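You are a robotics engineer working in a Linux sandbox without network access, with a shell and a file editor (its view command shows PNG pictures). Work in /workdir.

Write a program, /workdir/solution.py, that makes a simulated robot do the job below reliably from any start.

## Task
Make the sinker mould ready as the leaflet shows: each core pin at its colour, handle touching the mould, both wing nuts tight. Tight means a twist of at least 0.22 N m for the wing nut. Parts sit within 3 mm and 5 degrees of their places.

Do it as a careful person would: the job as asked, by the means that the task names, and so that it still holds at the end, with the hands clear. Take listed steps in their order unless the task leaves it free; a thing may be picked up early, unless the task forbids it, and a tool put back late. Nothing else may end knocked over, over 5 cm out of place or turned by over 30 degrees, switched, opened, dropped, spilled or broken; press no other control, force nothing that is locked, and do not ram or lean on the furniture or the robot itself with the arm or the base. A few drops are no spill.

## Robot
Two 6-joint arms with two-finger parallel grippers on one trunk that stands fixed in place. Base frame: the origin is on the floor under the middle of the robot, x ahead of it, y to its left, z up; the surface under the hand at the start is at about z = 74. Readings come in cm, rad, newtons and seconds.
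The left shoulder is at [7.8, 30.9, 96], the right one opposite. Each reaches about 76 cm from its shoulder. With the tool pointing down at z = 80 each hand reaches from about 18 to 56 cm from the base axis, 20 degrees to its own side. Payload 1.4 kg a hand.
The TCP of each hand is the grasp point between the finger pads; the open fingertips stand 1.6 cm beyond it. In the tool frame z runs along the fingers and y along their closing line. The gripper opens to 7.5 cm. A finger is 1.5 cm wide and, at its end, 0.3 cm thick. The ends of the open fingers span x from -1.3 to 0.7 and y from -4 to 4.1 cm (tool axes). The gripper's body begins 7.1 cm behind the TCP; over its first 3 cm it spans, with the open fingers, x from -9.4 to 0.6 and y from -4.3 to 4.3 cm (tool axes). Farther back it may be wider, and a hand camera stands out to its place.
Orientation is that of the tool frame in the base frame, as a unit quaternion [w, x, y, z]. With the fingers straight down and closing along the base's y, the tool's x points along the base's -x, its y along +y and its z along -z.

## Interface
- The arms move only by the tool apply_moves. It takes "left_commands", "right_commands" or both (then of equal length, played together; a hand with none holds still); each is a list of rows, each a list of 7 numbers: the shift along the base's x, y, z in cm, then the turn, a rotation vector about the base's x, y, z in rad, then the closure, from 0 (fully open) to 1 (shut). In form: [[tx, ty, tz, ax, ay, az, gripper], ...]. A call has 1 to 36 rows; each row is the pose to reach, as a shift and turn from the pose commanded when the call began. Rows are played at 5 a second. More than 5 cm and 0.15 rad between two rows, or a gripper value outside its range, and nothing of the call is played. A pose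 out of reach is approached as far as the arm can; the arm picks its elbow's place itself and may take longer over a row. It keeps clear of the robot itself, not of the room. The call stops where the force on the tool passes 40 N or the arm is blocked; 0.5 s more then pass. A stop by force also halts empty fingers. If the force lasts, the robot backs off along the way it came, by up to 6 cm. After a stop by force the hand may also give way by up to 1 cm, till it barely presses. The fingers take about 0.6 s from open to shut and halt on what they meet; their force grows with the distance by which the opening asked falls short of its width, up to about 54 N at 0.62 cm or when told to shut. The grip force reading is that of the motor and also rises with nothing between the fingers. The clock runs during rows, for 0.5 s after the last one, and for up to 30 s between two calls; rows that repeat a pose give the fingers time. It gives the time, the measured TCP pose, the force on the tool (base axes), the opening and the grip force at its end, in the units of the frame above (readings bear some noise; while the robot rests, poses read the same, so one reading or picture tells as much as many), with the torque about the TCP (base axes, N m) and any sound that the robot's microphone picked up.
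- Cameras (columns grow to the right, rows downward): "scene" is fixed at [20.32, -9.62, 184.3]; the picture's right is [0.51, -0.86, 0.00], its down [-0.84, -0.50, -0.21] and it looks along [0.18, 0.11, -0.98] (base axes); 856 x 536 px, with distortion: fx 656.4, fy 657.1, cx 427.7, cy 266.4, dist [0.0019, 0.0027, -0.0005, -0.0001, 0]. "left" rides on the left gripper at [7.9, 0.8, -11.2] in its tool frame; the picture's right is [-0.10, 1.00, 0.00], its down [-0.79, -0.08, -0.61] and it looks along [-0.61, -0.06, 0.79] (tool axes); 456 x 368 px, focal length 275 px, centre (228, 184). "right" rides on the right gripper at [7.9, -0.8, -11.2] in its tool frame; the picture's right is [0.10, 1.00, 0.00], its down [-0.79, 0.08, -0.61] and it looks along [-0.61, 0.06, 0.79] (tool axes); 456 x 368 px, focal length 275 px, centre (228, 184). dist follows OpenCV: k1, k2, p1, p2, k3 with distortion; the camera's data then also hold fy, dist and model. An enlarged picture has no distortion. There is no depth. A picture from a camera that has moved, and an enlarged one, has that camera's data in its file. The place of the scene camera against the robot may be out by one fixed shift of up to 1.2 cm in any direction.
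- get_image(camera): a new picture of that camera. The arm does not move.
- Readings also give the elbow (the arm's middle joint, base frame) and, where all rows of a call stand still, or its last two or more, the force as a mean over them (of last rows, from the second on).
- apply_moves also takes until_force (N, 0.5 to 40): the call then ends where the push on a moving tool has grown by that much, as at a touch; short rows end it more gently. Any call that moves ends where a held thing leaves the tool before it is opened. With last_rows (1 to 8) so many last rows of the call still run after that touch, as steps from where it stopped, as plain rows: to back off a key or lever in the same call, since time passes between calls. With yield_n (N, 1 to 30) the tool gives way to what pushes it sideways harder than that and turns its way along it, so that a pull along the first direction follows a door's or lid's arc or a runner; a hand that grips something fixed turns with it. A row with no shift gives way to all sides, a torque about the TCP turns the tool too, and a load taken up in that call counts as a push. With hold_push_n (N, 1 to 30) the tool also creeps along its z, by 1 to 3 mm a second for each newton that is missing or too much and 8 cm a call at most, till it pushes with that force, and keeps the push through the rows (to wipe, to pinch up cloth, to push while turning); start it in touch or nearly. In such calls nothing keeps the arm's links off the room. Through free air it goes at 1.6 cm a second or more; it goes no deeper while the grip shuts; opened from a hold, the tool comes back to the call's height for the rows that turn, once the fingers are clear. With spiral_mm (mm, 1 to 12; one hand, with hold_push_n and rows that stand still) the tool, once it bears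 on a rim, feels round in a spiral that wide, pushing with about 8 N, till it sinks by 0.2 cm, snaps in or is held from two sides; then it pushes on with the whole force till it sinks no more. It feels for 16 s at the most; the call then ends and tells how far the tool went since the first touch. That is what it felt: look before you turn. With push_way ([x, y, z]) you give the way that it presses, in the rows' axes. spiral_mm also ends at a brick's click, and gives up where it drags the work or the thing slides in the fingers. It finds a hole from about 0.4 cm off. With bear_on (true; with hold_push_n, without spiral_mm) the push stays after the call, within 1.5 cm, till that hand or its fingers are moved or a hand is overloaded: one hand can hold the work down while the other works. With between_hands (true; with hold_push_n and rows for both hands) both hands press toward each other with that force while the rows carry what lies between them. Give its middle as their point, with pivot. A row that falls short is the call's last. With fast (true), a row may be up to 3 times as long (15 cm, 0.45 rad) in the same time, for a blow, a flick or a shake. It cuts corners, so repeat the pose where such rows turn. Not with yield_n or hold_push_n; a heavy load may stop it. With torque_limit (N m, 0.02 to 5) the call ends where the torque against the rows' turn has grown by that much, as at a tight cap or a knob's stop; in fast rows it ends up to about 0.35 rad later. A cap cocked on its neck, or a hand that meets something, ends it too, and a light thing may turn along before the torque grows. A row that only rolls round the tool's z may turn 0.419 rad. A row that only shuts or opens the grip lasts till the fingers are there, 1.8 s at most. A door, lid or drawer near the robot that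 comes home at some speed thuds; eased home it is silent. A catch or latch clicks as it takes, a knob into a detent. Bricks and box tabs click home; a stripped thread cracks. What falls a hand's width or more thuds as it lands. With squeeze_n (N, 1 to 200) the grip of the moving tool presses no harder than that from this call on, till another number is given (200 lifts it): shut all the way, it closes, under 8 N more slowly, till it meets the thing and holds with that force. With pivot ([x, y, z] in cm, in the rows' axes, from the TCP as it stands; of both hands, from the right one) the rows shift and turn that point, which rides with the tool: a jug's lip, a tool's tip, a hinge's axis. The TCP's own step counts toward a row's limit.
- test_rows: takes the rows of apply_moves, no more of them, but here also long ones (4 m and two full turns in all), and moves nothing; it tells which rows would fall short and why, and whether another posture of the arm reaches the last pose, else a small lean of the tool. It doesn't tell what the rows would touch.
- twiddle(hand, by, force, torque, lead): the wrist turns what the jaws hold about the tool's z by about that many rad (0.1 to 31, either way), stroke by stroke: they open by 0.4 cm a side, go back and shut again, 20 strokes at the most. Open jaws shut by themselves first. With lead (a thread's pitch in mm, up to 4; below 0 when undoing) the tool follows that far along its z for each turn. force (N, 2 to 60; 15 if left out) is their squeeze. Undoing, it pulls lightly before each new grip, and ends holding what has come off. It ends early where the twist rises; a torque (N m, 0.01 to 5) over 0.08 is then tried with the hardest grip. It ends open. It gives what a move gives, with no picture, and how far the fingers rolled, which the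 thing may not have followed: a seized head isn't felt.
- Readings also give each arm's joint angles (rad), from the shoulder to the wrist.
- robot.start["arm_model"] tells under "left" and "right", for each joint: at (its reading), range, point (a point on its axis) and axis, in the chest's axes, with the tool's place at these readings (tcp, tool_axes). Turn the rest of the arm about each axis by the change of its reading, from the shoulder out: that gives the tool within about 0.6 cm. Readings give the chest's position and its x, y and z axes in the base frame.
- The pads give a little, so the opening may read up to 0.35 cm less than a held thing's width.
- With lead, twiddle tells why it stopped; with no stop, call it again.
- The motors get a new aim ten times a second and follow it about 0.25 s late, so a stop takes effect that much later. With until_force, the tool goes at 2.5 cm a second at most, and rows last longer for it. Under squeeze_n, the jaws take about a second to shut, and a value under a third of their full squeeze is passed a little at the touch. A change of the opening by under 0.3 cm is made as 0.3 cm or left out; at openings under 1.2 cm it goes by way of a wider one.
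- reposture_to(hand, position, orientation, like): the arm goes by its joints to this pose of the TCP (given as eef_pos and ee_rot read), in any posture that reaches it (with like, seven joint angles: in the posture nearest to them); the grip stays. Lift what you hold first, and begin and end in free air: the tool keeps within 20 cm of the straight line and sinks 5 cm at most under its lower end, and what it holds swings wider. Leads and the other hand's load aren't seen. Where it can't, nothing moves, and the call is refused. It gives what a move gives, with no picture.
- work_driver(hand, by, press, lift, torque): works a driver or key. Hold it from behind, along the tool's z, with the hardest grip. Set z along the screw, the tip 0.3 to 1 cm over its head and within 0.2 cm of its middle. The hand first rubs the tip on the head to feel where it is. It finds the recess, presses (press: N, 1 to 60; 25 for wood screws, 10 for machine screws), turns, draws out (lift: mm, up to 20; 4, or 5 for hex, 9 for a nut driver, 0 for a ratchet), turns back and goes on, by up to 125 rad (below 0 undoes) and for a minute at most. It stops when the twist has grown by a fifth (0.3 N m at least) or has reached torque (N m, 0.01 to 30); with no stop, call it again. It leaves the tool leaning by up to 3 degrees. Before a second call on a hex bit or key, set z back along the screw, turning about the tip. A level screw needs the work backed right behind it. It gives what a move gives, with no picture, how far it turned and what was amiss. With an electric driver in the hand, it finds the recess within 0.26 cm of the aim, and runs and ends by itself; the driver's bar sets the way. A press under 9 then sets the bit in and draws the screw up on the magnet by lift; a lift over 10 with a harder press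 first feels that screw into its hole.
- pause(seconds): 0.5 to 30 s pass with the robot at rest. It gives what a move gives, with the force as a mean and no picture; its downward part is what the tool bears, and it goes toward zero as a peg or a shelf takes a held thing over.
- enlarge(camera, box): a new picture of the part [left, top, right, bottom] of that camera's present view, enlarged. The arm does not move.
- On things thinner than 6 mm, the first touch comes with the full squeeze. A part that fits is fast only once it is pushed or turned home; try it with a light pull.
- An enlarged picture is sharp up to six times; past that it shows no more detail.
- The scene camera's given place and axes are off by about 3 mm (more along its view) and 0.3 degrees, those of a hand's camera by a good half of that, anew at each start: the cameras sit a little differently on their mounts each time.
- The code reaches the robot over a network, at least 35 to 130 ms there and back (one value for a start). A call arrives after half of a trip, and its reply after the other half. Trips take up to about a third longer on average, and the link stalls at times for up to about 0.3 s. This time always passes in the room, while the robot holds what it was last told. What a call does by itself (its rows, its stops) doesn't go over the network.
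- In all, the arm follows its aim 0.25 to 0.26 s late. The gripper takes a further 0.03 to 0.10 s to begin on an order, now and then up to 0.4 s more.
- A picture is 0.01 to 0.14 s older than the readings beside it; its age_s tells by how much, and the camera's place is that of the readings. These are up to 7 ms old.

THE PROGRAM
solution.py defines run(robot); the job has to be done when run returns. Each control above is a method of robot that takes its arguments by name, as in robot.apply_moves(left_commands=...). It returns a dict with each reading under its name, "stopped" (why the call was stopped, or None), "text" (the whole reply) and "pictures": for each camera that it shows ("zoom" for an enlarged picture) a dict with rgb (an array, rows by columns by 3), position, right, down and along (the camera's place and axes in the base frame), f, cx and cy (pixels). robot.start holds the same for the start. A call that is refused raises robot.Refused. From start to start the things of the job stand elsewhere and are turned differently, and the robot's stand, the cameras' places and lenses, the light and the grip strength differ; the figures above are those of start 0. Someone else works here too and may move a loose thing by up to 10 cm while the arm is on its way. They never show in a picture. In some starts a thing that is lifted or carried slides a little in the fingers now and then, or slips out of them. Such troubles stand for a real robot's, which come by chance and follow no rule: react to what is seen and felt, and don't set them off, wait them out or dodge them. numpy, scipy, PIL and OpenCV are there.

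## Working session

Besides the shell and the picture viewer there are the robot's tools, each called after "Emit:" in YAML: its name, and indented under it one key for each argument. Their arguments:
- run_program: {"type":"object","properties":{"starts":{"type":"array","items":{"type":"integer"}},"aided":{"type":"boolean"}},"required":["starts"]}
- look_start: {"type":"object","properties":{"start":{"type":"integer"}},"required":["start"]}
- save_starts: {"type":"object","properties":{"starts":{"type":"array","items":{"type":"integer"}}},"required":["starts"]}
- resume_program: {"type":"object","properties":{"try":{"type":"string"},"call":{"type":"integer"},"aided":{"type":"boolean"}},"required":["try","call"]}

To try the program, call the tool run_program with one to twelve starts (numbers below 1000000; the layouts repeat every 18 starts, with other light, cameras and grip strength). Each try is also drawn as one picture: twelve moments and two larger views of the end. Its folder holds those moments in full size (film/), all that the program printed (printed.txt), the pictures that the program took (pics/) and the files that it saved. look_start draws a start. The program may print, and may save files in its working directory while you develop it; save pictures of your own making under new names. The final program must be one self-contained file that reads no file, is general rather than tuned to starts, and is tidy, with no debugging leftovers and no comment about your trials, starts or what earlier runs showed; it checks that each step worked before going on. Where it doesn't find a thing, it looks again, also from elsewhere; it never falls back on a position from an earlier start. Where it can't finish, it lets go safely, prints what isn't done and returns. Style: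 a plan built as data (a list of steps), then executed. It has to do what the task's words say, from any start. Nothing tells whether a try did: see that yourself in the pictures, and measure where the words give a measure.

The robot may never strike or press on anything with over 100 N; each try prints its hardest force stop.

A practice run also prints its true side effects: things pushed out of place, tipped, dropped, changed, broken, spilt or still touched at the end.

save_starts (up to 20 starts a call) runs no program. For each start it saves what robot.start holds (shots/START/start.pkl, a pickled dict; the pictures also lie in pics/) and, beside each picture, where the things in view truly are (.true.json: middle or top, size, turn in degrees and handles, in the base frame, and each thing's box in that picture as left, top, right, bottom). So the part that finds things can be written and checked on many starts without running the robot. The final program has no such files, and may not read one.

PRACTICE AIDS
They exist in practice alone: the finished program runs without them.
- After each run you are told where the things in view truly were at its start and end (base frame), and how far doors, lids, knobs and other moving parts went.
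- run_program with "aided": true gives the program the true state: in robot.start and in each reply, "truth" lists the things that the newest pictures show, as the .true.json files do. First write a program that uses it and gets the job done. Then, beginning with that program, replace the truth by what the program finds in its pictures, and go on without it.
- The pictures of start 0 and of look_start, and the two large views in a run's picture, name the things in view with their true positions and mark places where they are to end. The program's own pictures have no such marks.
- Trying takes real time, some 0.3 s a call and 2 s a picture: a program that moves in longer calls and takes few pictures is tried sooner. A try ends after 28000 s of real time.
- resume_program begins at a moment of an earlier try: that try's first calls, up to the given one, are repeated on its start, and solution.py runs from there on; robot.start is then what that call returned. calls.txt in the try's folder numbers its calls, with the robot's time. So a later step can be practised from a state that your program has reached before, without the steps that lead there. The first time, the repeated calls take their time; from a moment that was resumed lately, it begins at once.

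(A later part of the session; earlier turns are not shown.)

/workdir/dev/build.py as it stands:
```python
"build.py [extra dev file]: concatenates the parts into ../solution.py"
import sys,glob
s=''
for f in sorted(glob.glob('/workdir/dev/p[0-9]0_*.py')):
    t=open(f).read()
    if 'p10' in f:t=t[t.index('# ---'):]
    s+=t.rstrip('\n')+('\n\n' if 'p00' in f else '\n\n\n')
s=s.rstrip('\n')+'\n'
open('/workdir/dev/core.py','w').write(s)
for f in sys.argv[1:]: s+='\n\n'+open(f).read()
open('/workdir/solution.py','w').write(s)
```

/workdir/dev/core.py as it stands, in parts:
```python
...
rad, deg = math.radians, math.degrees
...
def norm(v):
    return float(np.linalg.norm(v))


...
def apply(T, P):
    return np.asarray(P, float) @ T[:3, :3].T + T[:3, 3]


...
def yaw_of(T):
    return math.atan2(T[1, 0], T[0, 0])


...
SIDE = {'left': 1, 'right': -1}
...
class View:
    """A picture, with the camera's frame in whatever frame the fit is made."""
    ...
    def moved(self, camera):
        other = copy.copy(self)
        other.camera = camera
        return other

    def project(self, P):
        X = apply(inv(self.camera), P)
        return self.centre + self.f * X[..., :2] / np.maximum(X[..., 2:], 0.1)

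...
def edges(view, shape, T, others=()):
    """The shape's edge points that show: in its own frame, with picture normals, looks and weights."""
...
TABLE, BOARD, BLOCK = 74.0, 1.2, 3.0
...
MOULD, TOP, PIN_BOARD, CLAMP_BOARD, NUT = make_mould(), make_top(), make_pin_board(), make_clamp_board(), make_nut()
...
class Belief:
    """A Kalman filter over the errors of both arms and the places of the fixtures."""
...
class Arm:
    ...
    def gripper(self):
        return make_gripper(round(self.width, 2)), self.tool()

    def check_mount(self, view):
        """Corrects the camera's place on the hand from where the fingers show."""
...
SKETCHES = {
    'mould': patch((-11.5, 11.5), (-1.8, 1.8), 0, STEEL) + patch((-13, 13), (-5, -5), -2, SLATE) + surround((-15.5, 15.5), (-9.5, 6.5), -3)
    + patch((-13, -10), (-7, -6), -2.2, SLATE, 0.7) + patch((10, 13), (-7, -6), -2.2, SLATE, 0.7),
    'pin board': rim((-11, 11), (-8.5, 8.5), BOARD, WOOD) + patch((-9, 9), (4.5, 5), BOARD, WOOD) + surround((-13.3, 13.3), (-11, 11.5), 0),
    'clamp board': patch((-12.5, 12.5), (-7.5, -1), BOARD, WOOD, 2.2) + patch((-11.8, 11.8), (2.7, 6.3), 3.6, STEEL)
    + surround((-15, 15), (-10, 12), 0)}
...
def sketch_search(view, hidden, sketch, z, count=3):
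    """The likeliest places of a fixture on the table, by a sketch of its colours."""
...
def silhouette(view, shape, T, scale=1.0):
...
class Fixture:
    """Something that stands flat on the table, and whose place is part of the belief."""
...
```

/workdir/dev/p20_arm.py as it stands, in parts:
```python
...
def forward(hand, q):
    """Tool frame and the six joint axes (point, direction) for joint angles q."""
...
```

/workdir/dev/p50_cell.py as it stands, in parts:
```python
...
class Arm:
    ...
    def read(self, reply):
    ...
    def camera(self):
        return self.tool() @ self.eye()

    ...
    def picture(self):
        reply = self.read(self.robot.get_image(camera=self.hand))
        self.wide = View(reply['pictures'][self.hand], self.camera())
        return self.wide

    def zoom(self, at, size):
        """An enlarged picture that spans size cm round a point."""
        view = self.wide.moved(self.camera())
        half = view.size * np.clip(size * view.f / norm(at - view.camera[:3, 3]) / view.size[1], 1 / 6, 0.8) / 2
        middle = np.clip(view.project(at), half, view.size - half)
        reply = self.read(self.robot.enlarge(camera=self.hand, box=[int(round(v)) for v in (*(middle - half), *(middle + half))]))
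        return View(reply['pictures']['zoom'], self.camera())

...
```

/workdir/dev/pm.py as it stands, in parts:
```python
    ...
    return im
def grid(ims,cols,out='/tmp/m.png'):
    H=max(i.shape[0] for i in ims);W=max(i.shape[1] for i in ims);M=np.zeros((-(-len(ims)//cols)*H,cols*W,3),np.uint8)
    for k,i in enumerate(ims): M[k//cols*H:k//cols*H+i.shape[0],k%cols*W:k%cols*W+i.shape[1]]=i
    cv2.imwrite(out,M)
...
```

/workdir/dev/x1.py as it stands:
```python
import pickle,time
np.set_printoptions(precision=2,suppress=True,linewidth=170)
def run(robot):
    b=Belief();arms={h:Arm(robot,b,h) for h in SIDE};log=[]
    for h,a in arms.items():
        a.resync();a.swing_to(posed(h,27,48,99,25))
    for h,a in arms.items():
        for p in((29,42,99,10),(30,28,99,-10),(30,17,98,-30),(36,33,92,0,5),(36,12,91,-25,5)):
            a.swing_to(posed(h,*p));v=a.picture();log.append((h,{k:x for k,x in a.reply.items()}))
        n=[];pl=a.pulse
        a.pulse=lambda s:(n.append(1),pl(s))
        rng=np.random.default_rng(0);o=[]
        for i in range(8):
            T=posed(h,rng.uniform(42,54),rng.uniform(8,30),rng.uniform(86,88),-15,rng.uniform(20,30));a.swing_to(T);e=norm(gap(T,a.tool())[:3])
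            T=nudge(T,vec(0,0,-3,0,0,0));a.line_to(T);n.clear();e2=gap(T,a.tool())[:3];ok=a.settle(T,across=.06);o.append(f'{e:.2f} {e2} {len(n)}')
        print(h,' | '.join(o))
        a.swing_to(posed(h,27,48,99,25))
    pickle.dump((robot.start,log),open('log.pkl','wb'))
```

Emit:
run_program:
  starts: [13,8,16,2]
  aided: true

```text
start 13: the program crashed; ended at 9 s after 6 calls; force stops 0; side effects: none; picture: runs/012_start13/film.png
truly, at the start (base frame, cm): sinker mould middle [61.6, -11.3, 77.1], turned -88.0 degrees; blue core pin middle [59.8, 21.9, 76.8], turned -89.0 degrees; red core pin middle [59.7, 25.5, 76.8], turned -89.0 degrees; yellow core pin middle [59.6, 29.1, 76.8], turned -89.0 degrees; red core pin middle [60.0, 11.1, 76.8], turned -89.0 degrees; blue core pin middle [59.8, 18.3, 76.8], turned -89.0 degrees; yellow core pin middle [59.9, 14.7, 76.8], turned -89.0 degrees; brass dowel middle [68.2, 24.3, 76.6], turned 91.0 degrees; brass dowel middle [47.3, 14.0, 75.4], turned -101.0 degrees; mould top middle [65.7, -42.8, 76.9], turned -91.0 degrees; thick washer middle [56.9, -32.6, 76.1], turned 89.0 degrees; thick washer middle [56.8, -37.6, 76.1], turned 89.0 degrees; wing nut middle [48.8, -41.7, 75.0], turned -166.0 degrees; wing nut middle [52.8, -55.3, 76.2], turned -88.0 degrees; pin board middle [61.1, 20.1, 75.5], turned -89.0 degrees
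truly, at the end (base frame, cm): sinker mould middle [61.6, -11.3, 77.1], turned -88.0 degrees; blue core pin middle [59.8, 21.9, 76.8], turned -89.0 degrees; red core pin middle [59.7, 25.5, 76.8], turned -89.0 degrees; yellow core pin middle [59.6, 29.1, 76.8], turned -89.0 degrees; red core pin middle [60.0, 11.1, 76.8], turned -89.0 degrees; blue core pin middle [59.8, 18.3, 76.8], turned -89.0 degrees; yellow core pin middle [59.9, 14.7, 76.8], turned -89.0 degrees; brass dowel middle [68.2, 24.3, 76.6], turned 91.0 degrees; brass dowel middle [47.3, 14.0, 75.4], turned -101.0 degrees; mould top middle [65.7, -42.8, 76.9], turned -91.0 degrees; thick washer middle [56.9, -32.6, 76.1], turned 89.0 degrees; thick washer middle [56.8, -37.6, 76.1], turned 89.0 degrees; wing nut middle [48.8, -41.7, 75.0], turned -166.0 degrees; wing nut middle [52.8, -55.3, 76.2], turned -88.0 degrees; clamp board middle [61.2, -42.7, 75.2], turned -91.0 degrees
Traceback (most recent call last):
  File "solution.py", line 899, in run
    a.swing_to(posed(h,*p));v=a.picture();log.append((h,{k:x for k,x in a.reply.items()}))
                              ~~~~~~~~~^^
  File "solution.py", line 651, in picture
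    reply = self.read(self.robot.get_image(camera=self.hand))
  File "solution.py", line 606, in read
    j, (w, x, y, z) = reply[hand + '_joint angles'], reply[hand + '_ee_rot']
                      ~~~~~^^^^^^^^^^^^^^^^^^^^^^^^
KeyError: 'left_joint angles'

start 8: the program crashed; ended at 9 s after 6 calls; force stops 0; side effects: none; picture: runs/012_start8/film.png
truly, at the start (base frame, cm): sinker mould middle [54.5, 4.5, 77.1], turned -93.0 degrees; blue core pin middle [53.5, 39.1, 76.8], turned -88.0 degrees; red core pin middle [53.4, 42.7, 76.8], turned -88.0 degrees; yellow core pin middle [53.3, 46.3, 76.8], turned -88.0 degrees; red core pin middle [53.8, 28.3, 76.8], turned -88.0 degrees; blue core pin middle [53.6, 35.5, 76.8], turned -88.0 degrees; yellow core pin middle [53.7, 31.9, 76.8], turned -88.0 degrees; brass dowel middle [61.9, 41.6, 76.6], turned 92.0 degrees; brass dowel middle [64.6, 9.2, 75.4], turned -52.0 degrees; mould top middle [56.1, -27.7, 76.9], turned -65.0 degrees; thick washer middle [43.7, -22.5, 76.1], turned 115.0 degrees; thick washer middle [45.9, -27.0, 76.1], turned 115.0 degrees; wing nut middle [47.5, -32.9, 76.2], turned -54.0 degrees; wing nut middle [52.3, -47.3, 74.8], turned -170.0 degrees; clamp board middle [52.1, -29.6, 75.2], turned -65.0 degrees; pin board middle [54.9, 37.4, 75.5], turned -88.0 degrees
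truly, at the end (base frame, cm): sinker mould middle [54.5, 4.5, 77.1], turned -93.0 degrees; blue core pin middle [53.5, 39.1, 76.8], turned -88.0 degrees; red core pin middle [53.4, 42.7, 76.8], turned -88.0 degrees; yellow core pin middle [53.3, 46.3, 76.8], turned -88.0 degrees; red core pin middle [53.8, 28.3, 76.8], turned -88.0 degrees; blue core pin middle [53.6, 35.5, 76.8], turned -88.0 degrees; yellow core pin middle [53.7, 31.9, 76.8], turned -88.0 degrees; brass dowel middle [61.9, 41.6, 76.6], turned 92.0 degrees; brass dowel middle [64.6, 9.2, 75.4], turned -52.0 degrees; mould top middle [56.1, -27.7, 76.9], turned -65.0 degrees; thick washer middle [43.7, -22.5, 76.1], turned 115.0 degrees; thick washer middle [45.9, -27.0, 76.1], turned 115.0 degrees; wing nut middle [47.5, -32.9, 76.2], turned -54.0 degrees; wing nut middle [52.3, -47.3, 74.8], turned -170.0 degrees; pin board middle [54.9, 37.4, 75.5], turned -88.0 degrees; clamp board middle [52.1, -29.6, 75.2], turned -65.0 degrees
Traceback (most recent call last):
  File "solution.py", line 899, in run
    a.swing_to(posed(h,*p));v=a.picture();log.append((h,{k:x for k,x in a.reply.items()}))
                              ~~~~~~~~~^^
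  File "solution.py", line 651, in picture
    reply = self.read(self.robot.get_image(camera=self.hand))
  File "solution.py", line 606, in read
    j, (w, x, y, z) = reply[hand + '_joint angles'], reply[hand + '_ee_rot']
                      ~~~~~^^^^^^^^^^^^^^^^^^^^^^^^
KeyError: 'left_joint angles'

start 16: the program crashed; ended at 11 s after 6 calls; force stops 0; side effects: none; picture: runs/012_start16/film.png
truly, at the start (base frame, cm): sinker mould middle [44.6, 1.4, 77.1], turned -93.0 degrees; blue core pin middle [46.7, 33.2, 76.8], turned -97.0 degrees; red core pin middle [47.1, 36.8, 76.8], turned -97.0 degrees; yellow core pin middle [47.5, 40.4, 76.8], turned -97.0 degrees; red core pin middle [45.4, 22.5, 76.8], turned -97.0 degrees; blue core pin middle [46.2, 29.6, 76.8], turned -97.0 degrees; yellow core pin middle [45.8, 26.1, 76.8], turned -97.0 degrees; brass dowel middle [55.4, 34.4, 76.6], turned 83.0 degrees; brass dowel middle [57.0, -2.6, 75.4], turned 12.0 degrees; mould top middle [55.1, -34.9, 76.9], turned -109.0 degrees; thick washer middle [49.9, -22.5, 76.1], turned 71.0 degrees; thick washer middle [48.2, -27.2, 76.1], turned 71.0 degrees; wing nut middle [40.6, -29.1, 74.8], turned -104.0 degrees; wing nut middle [38.5, -37.2, 74.8], turned 87.0 degrees; pin board middle [47.7, 31.3, 75.5], turned -97.0 degrees; clamp board middle [50.9, -33.4, 75.2], turned -109.0 degrees
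truly, at the end (base frame, cm): sinker mould middle [44.6, 1.4, 77.1], turned -93.0 degrees; blue core pin middle [46.7, 33.2, 76.8], turned -97.0 degrees; red core pin middle [47.1, 36.8, 76.8], turned -97.0 degrees; yellow core pin middle [47.5, 40.4, 76.8], turned -97.0 degrees; red core pin middle [45.4, 22.5, 76.8], turned -97.0 degrees; blue core pin middle [46.2, 29.6, 76.8], turned -97.0 degrees; yellow core pin middle [45.8, 26.1, 76.8], turned -97.0 degrees; brass dowel middle [55.4, 34.4, 76.6], turned 83.0 degrees; mould top middle [55.1, -34.9, 76.9], turned -109.0 degrees; thick washer middle [49.9, -22.5, 76.1], turned 71.0 degrees; thick washer middle [48.2, -27.2, 76.1], turned 71.0 degrees; wing nut middle [40.6, -29.1, 74.8], turned -104.0 degrees; wing nut middle [38.5, -37.2, 74.8], turned 87.0 degrees; pin board middle [47.7, 31.3, 75.5], turned -97.0 degrees; clamp board middle [50.9, -33.4, 75.2], turned -109.0 degrees
Traceback (most recent call last):
  File "solution.py", line 899, in run
    a.swing_to(posed(h,*p));v=a.picture();log.append((h,{k:x for k,x in a.reply.items()}))
                              ~~~~~~~~~^^
  File "solution.py", line 651, in picture
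    reply = self.read(self.robot.get_image(camera=self.hand))
  File "solution.py", line 606, in read
    j, (w, x, y, z) = reply[hand + '_joint angles'], reply[hand + '_ee_rot']
                      ~~~~~^^^^^^^^^^^^^^^^^^^^^^^^
KeyError: 'left_joint angles'

start 2: the program crashed; ended at 9 s after 6 calls; force stops 0; side effects: none; picture: runs/012_start2/film.png
truly, at the start (base frame, cm): sinker mould middle [49.4, -6.0, 77.1], turned -94.0 degrees; blue core pin middle [50.8, 29.3, 76.8], turned -89.0 degrees; red core pin middle [50.7, 32.9, 76.8], turned -89.0 degrees; yellow core pin middle [50.7, 36.5, 76.8], turned -89.0 degrees; red core pin middle [51.0, 18.5, 76.8], turned -89.0 degrees; blue core pin middle [50.9, 25.7, 76.8], turned -89.0 degrees; yellow core pin middle [51.0, 22.1, 76.8], turned -89.0 degrees; brass dowel middle [59.3, 31.6, 76.6], turned 91.0 degrees; brass dowel middle [37.8, 8.3, 75.4], turned -82.0 degrees; mould top middle [53.6, -36.1, 76.9], turned -79.0 degrees; thick washer middle [42.8, -28.0, 76.1], turned 101.0 degrees; thick washer middle [43.8, -32.9, 76.1], turned 101.0 degrees; wing nut middle [45.1, -39.8, 76.2], turned -79.0 degrees; wing nut middle [41.7, -49.1, 75.3], turned 164.0 degrees; pin board middle [52.1, 27.5, 75.5], turned -89.0 degrees; clamp board middle [49.2, -37.0, 75.2], turned -79.0 degrees
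truly, at the end (base frame, cm): sinker mould middle [49.4, -6.0, 77.1], turned -94.0 degrees; blue core pin middle [50.8, 29.3, 76.8], turned -89.0 degrees; red core pin middle [50.7, 32.9, 76.8], turned -89.0 degrees; yellow core pin middle [50.7, 36.5, 76.8], turned -89.0 degrees; red core pin middle [51.0, 18.5, 76.8], turned -89.0 degrees; blue core pin middle [50.9, 25.7, 76.8], turned -89.0 degrees; yellow core pin middle [51.0, 22.1, 76.8], turned -89.0 degrees; brass dowel middle [59.3, 31.6, 76.6], turned 91.0 degrees; brass dowel middle [37.8, 8.3, 75.4], turned -82.0 degrees; mould top middle [53.6, -36.1, 76.9], turned -79.0 degrees; thick washer middle [42.8, -28.0, 76.1], turned 101.0 degrees; thick washer middle [43.8, -32.9, 76.1], turned 101.0 degrees; wing nut middle [45.1, -39.8, 76.2], turned -79.0 degrees; wing nut middle [41.7, -49.1, 75.3], turned 164.0 degrees; clamp board middle [49.2, -37.0, 75.2], turned -79.0 degrees; pin board middle [52.1, 27.5, 75.5], turned -89.0 degrees
Traceback (most recent call last):
  File "solution.py", line 899, in run
    a.swing_to(posed(h,*p));v=a.picture();log.append((h,{k:x for k,x in a.reply.items()}))
                              ~~~~~~~~~^^
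  File "solution.py", line 651, in picture
    reply = self.read(self.robot.get_image(camera=self.hand))
  File "solution.py", line 606, in read
    j, (w, x, y, z) = reply[hand + '_joint angles'], reply[hand + '_ee_rot']
                      ~~~~~^^^^^^^^^^^^^^^^^^^^^^^^
KeyError: 'left_joint angles'
```

```bash
cd /workdir/dev; python - <<'E'
s=open('p50_cell.py').read()
s=s.replace("""        reply = self.read(self.robot.get_image(camera=self.hand))
        self.wide = View(reply['pictures'][self.hand], self.camera())
""","""        self.wide = View(self.robot.get_image(camera=self.hand)['pictures'][self.hand], self.camera())
""").replace("""        reply = self.read(self.robot.enlarge(camera=self.hand, box=[int(round(v)) for v in (*(middle - half), *(middle + half))]))
""","""        reply = self.robot.enlarge(camera=self.hand, box=[int(round(v)) for v in (*(middle - half), *(middle + half))])
""")
open('p50_cell.py','w').write(s)
s=open('x1.py').read()
s=s.replace("v=a.picture();log.append((h,{k:x for k,x in a.reply.items()}))","r=robot.get_image(camera=h);log.append((h,{**a.reply,'pictures':r['pictures']}));print(r['pictures'][h]['position']-(forward(h,a.q)[0]@a.lens)[:3,3],end='')")
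open('x1.py','w').write(s)
E
python build.py x1.py
```

```text
(no output)
```

Emit:
run_program:
  starts: [13]
  aided: true

```text
start 13: the program ran to its end; ended at 165 s after 112 calls; force stops 0; side effects: none; picture: runs/013_start13/film.png
truly, at the start (base frame, cm): sinker mould middle [61.6, -11.3, 77.1], turned -88.0 degrees; blue core pin middle [59.8, 21.9, 76.8], turned -89.0 degrees; red core pin middle [59.7, 25.5, 76.8], turned -89.0 degrees; yellow core pin middle [59.6, 29.1, 76.8], turned -89.0 degrees; red core pin middle [60.0, 11.1, 76.8], turned -89.0 degrees; blue core pin middle [59.8, 18.3, 76.8], turned -89.0 degrees; yellow core pin middle [59.9, 14.7, 76.8], turned -89.0 degrees; brass dowel middle [68.2, 24.3, 76.6], turned 91.0 degrees; brass dowel middle [47.3, 14.0, 75.4], turned -101.0 degrees; mould top middle [65.7, -42.8, 76.9], turned -91.0 degrees; thick washer middle [56.9, -32.6, 76.1], turned 89.0 degrees; thick washer middle [56.8, -37.6, 76.1], turned 89.0 degrees; wing nut middle [48.8, -41.7, 75.0], turned -166.0 degrees; wing nut middle [52.8, -55.3, 76.2], turned -88.0 degrees; pin board middle [61.1, 20.1, 75.5], turned -89.0 degrees
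truly, at the end (base frame, cm): sinker mould middle [61.6, -11.3, 77.1], turned -88.0 degrees; blue core pin middle [59.8, 21.9, 76.8], turned -89.0 degrees; red core pin middle [59.7, 25.5, 76.8], turned -89.0 degrees; yellow core pin middle [59.6, 29.1, 76.8], turned -89.0 degrees; red core pin middle [60.0, 11.1, 76.8], turned -89.0 degrees; blue core pin middle [59.8, 18.3, 76.8], turned -89.0 degrees; yellow core pin middle [59.9, 14.7, 76.8], turned -89.0 degrees; brass dowel middle [68.2, 24.3, 76.6], turned 91.0 degrees; brass dowel middle [47.3, 14.0, 75.4], turned -101.0 degrees; mould top middle [65.7, -42.8, 76.9], turned -91.0 degrees; thick washer middle [56.9, -32.6, 76.1], turned 89.0 degrees; thick washer middle [56.8, -37.6, 76.1], turned 89.0 degrees; wing nut middle [48.8, -41.7, 75.0], turned -166.0 degrees; wing nut middle [52.8, -55.3, 76.2], turned -88.0 degrees; clamp board middle [61.2, -42.7, 75.2], turned -91.0 degrees
[ 0.02 -0.03  0.06][-0.   -0.    0.05][0.01 0.01 0.04][ 0.03 -0.02  0.03][ 0.02 -0.01  0.04]left 0.36 [0.21 0.08 0.25] 8 | 0.40 [ 0.29 -0.18  0.33] 3 | 0.23 [ 0.28 -0.09  0.29] 4 | 0.31 [0.31 0.15 0.07] 2 | 0.38 [ 0.17 -0.24  0.21] 2 | 0.25 [0.27 0.03 0.3 ] 2 | 0.29 [ 0.24 -0.33  0.36] 3 | 0.29 [ 0.24 -0.22  0.27] 5
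[-0.04 -0.01  0.02][ 0.01  0.03 -0.  ][ 0.    0.   -0.02][-0.01  0.01  0.01][0.04 0.02 0.02]right 0.48 [0.37 0.11 0.39] 3 | 0.39 [0.25 0.14 0.43] 5 | 0.39 [0.42 0.25 0.37] 4 | 0.35 [ 0.44 -0.03  0.39] 3 | 0.44 [0.28 0.13 0.35] 2 | 0.27 [0.38 0.22 0.49] 3 | 0.37 [0.37 0.26 0.45] 4 | 0.13 [0.4  0.15 0.38] 1
```

```bash
cd /workdir/dev; cat > dv.py <<'E'
"dev helpers on top of core"
import pickle,time,json,glob
from core import *
np.set_printoptions(precision=2,suppress=True,linewidth=170)
def draw(v,items,sc=1,crop=None,others=()):
    im=cv2.resize(v.rgb[...,::-1],None,fx=sc,fy=sc,interpolation=cv2.INTER_CUBIC).copy()
    for sh,T in items:
        for w in v.project(apply(T,edges(v,sh,T,others)[:,:3])): cv2.circle(im,tuple(int(x) for x in (w*sc-.5)*16),10,(0,255,0),-1,cv2.LINE_AA,4)
    return im
def grid(ims,cols,out='/tmp/m.png'):
    H=max(i.shape[0] for i in ims);W=max(i.shape[1] for i in ims);M=np.zeros((-(-len(ims)//cols)*H,cols*W,3),np.uint8)
    for k,i in enumerate(ims): M[k//cols*H:k//cols*H+i.shape[0],k%cols*W:k%cols*W+i.shape[1]]=i
    cv2.imwrite(out,M)
def truth(s):
    tr={}
    for f in glob.glob(f'/workdir/shots/{s%18}/pics/*.true.json'):
        d=json.load(open(f));d=d if isinstance(d,list) else d.get('things',d)
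        for t in d: tr[t['name'],tuple(t['centre'])]=t
    return list(tr.values())
class Fake:
    def __init__(s,start): s.start=start
E
cat > /tmp/t.py <<'E'
from dv import *
def trial(start,seq,s,ims):
    b=Belief();arms={h:Arm(Fake(start),b,h) for h in SIDE}
    FX=[Fixture(b,'mould',MOULD,TABLE+BLOCK),Fixture(b,'pin board',PIN_BOARD,TABLE),Fixture(b,'clamp board',CLAMP_BOARD,TABLE)]
    for h,r in seq:
        a=arms[h];a.read(r);v=View(r['pictures'][h],a.camera());a.check_mount(v);v=v.moved(a.camera());hid=cv2.dilate(silhouette(v,*a.gripper()),np.ones((7,7)))
        o=[]
        for f in FX:
            t=[t for t in truth(s) if t['name'].endswith(f.name)];t0=time.time()
            sc,T=sketch_search(v,hid,SKETCHES[f.name],f.z)[0]
            e=(T[:2,3]-t[0]['centre'][:2]-([2.1,0] if f.name=='mould' else [0,0])) if t else [0,0]
            o.append(f"{f.name[:3]} {sc:.2f} {norm(e):3.0f} {deg(yaw_of(T))-(t[0]['yaw'] if t else 0):3.0f}")
        print(s,h[0],' | '.join(o),end='   ' if h=='left' and len(seq)==2 else '\n');ims.append(v.rgb[...,::-1]//(1+hid[...,None]))
ims=[]
st,L=pickle.load(open('/workdir/runs/013_start13/log.pkl','rb'));t=time.time();trial(st,L,13,ims);print(time.time()-t);grid([cv2.resize(i,None,fx=.7,fy=.7) for i in ims],5)
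for s in range(18):
    st=pickle.load(open(f'/workdir/shots/{s}/start.pkl','rb'));trial(st,[(h,st) for h in SIDE],s,ims)
E
./r /tmp/t.py
```

```text
13 l mou 0.36  51   2 | pin 0.37   5  -1 | cla 0.38   0 -50
13 l mou 0.35  71 -38 | pin 0.48   2   3 | cla 0.31   0 -62
13 l mou 0.24  45 -22 | pin 0.52   2   3 | cla 0.23   0 -70
13 l mou 0.42   5  14 | pin 0.39   2  -1 | cla 0.36   0 -62
13 l mou 0.46   7 -30 | pin 0.50   2   3 | cla 0.38   0 -82
13 r mou 0.56   3  -2 | pin 0.44  63  -1 | cla 0.55   0 -106
13 r mou 0.60   2  -2 | pin 0.35   2  -1 | cla 0.62   0 -82
13 r mou 0.60   2   2 | pin 0.35  62  -9 | cla 0.46   0 -78
13 r mou 0.61   2   6 | pin 0.35  61  -1 | cla 0.48   0 -86
13 r mou 0.70   1  -2 | pin 0.28  33 -37 | cla 0.47   0 -86
11.56973910331726
0 l mou 0.46   2   2 | pin 0.61   4   4 | cla 0.43  97  48   0 r mou 0.82   2   6 | pin 0.50   3   8 | cla 0.63   2   4
1 l mou 0.52   3  11 | pin 0.38   2   6 | cla 0.47  36  29   1 r mou 0.40  32  -1 | pin 0.37  60 -14 | cla 0.43   3   1
2 l mou 0.52   3   4 | pin 0.54   1   3 | cla 0.42  35  17   2 r mou 0.76   4  -4 | pin 0.42   5  -9 | cla 0.60  31  -3
3 l mou 0.35   4  -6 | pin 0.63   4  -3 | cla 0.42 100  49   3 r mou 0.57   7   2 | pin 0.39  64  -3 | cla 0.51   5   5
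4 l mou 0.45   4   9 | pin 0.41   2  -3 | cla 0.37  42  35   4 r mou 0.83   2   1 | pin 0.35  63   5 | cla 0.55  38  -5
5 l mou 0.78   1   3 | pin 0.45   1   2 | cla 0.52  34 -16   5 r mou 0.83   1   3 | pin 0.36  63   6 | cla 0.61   2   0
6 l mou 0.49   3  -1 | pin 0.36   2  -7 | cla 0.45  46   8   6 r mou 0.80   2  -1 | pin 0.39   1   1 | cla 0.53  33   4
7 l mou 0.48   2   1 | pin 0.38   4  -4 | cla 0.42  40  12   7 r mou 0.78   2   1 | pin 0.36  69  20 | cla 0.51  34  12
8 l mou 0.53   1   7 | pin 0.40   2  -2 | cla 0.52  37  -9   8 r mou 0.75   3   3 | pin 0.43  64  26 | cla 0.55  33 -13
9 l mou 0.43   2  -2 | pin 0.46   2   4 | cla 0.42  96  37   9 r mou 0.53   5  -2 | pin 0.38  59  12 | cla 0.60   5   1
10 l mou 0.47   4   2 | pin 0.40   2  -3 | cla 0.40  47  20   10 r mou 0.55   4   2 | pin 0.42  61 -11 | cla 0.52  28 -12
11 l mou 0.56   2  -5 | pin 0.54   0   0 | cla 0.46  37  13   11 r mou 0.76   4  -5 | pin 0.43  67  16 | cla 0.61   3  -3
12 l mou 0.52   7  16 | pin 0.41   3   4 | cla 0.47  37  20   12 r mou 0.49   3 -12 | pin 0.39  67   0 | cla 0.45  32 -32
13 l mou 0.36  56 -10 | pin 0.19  10  39 | cla 0.37   0 -62   13 r mou 0.58   1   2 | pin 0.36   2   3 | cla 0.49   0 -86
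14 l mou 0.35  43  -9 | pin 0.41   2  -1 | cla 0.39  98  15   14 r mou 0.56   2  -5 | pin 0.38  58  -1 | cla 0.54   3   3
15 l mou 0.61   1   2 | pin 0.51   1  -1 | cla 0.56  36  15   15 r mou 0.45  22 -22 | pin 0.35  67  11 | cla 0.42  25 -25
16 l mou 0.83   1  -5 | pin 0.56   2  -1 | cla 0.53  38   3   16 r mou 0.84   2   3 | pin 0.38  63  -9 | cla 0.58  36  31
17 l mou 0.68   5   2 | pin 0.56   4   1 | cla 0.61  40  16   17 r mou 0.81   0   2 | pin 0.41   2  -3 | cla 0.61   2  -4
```

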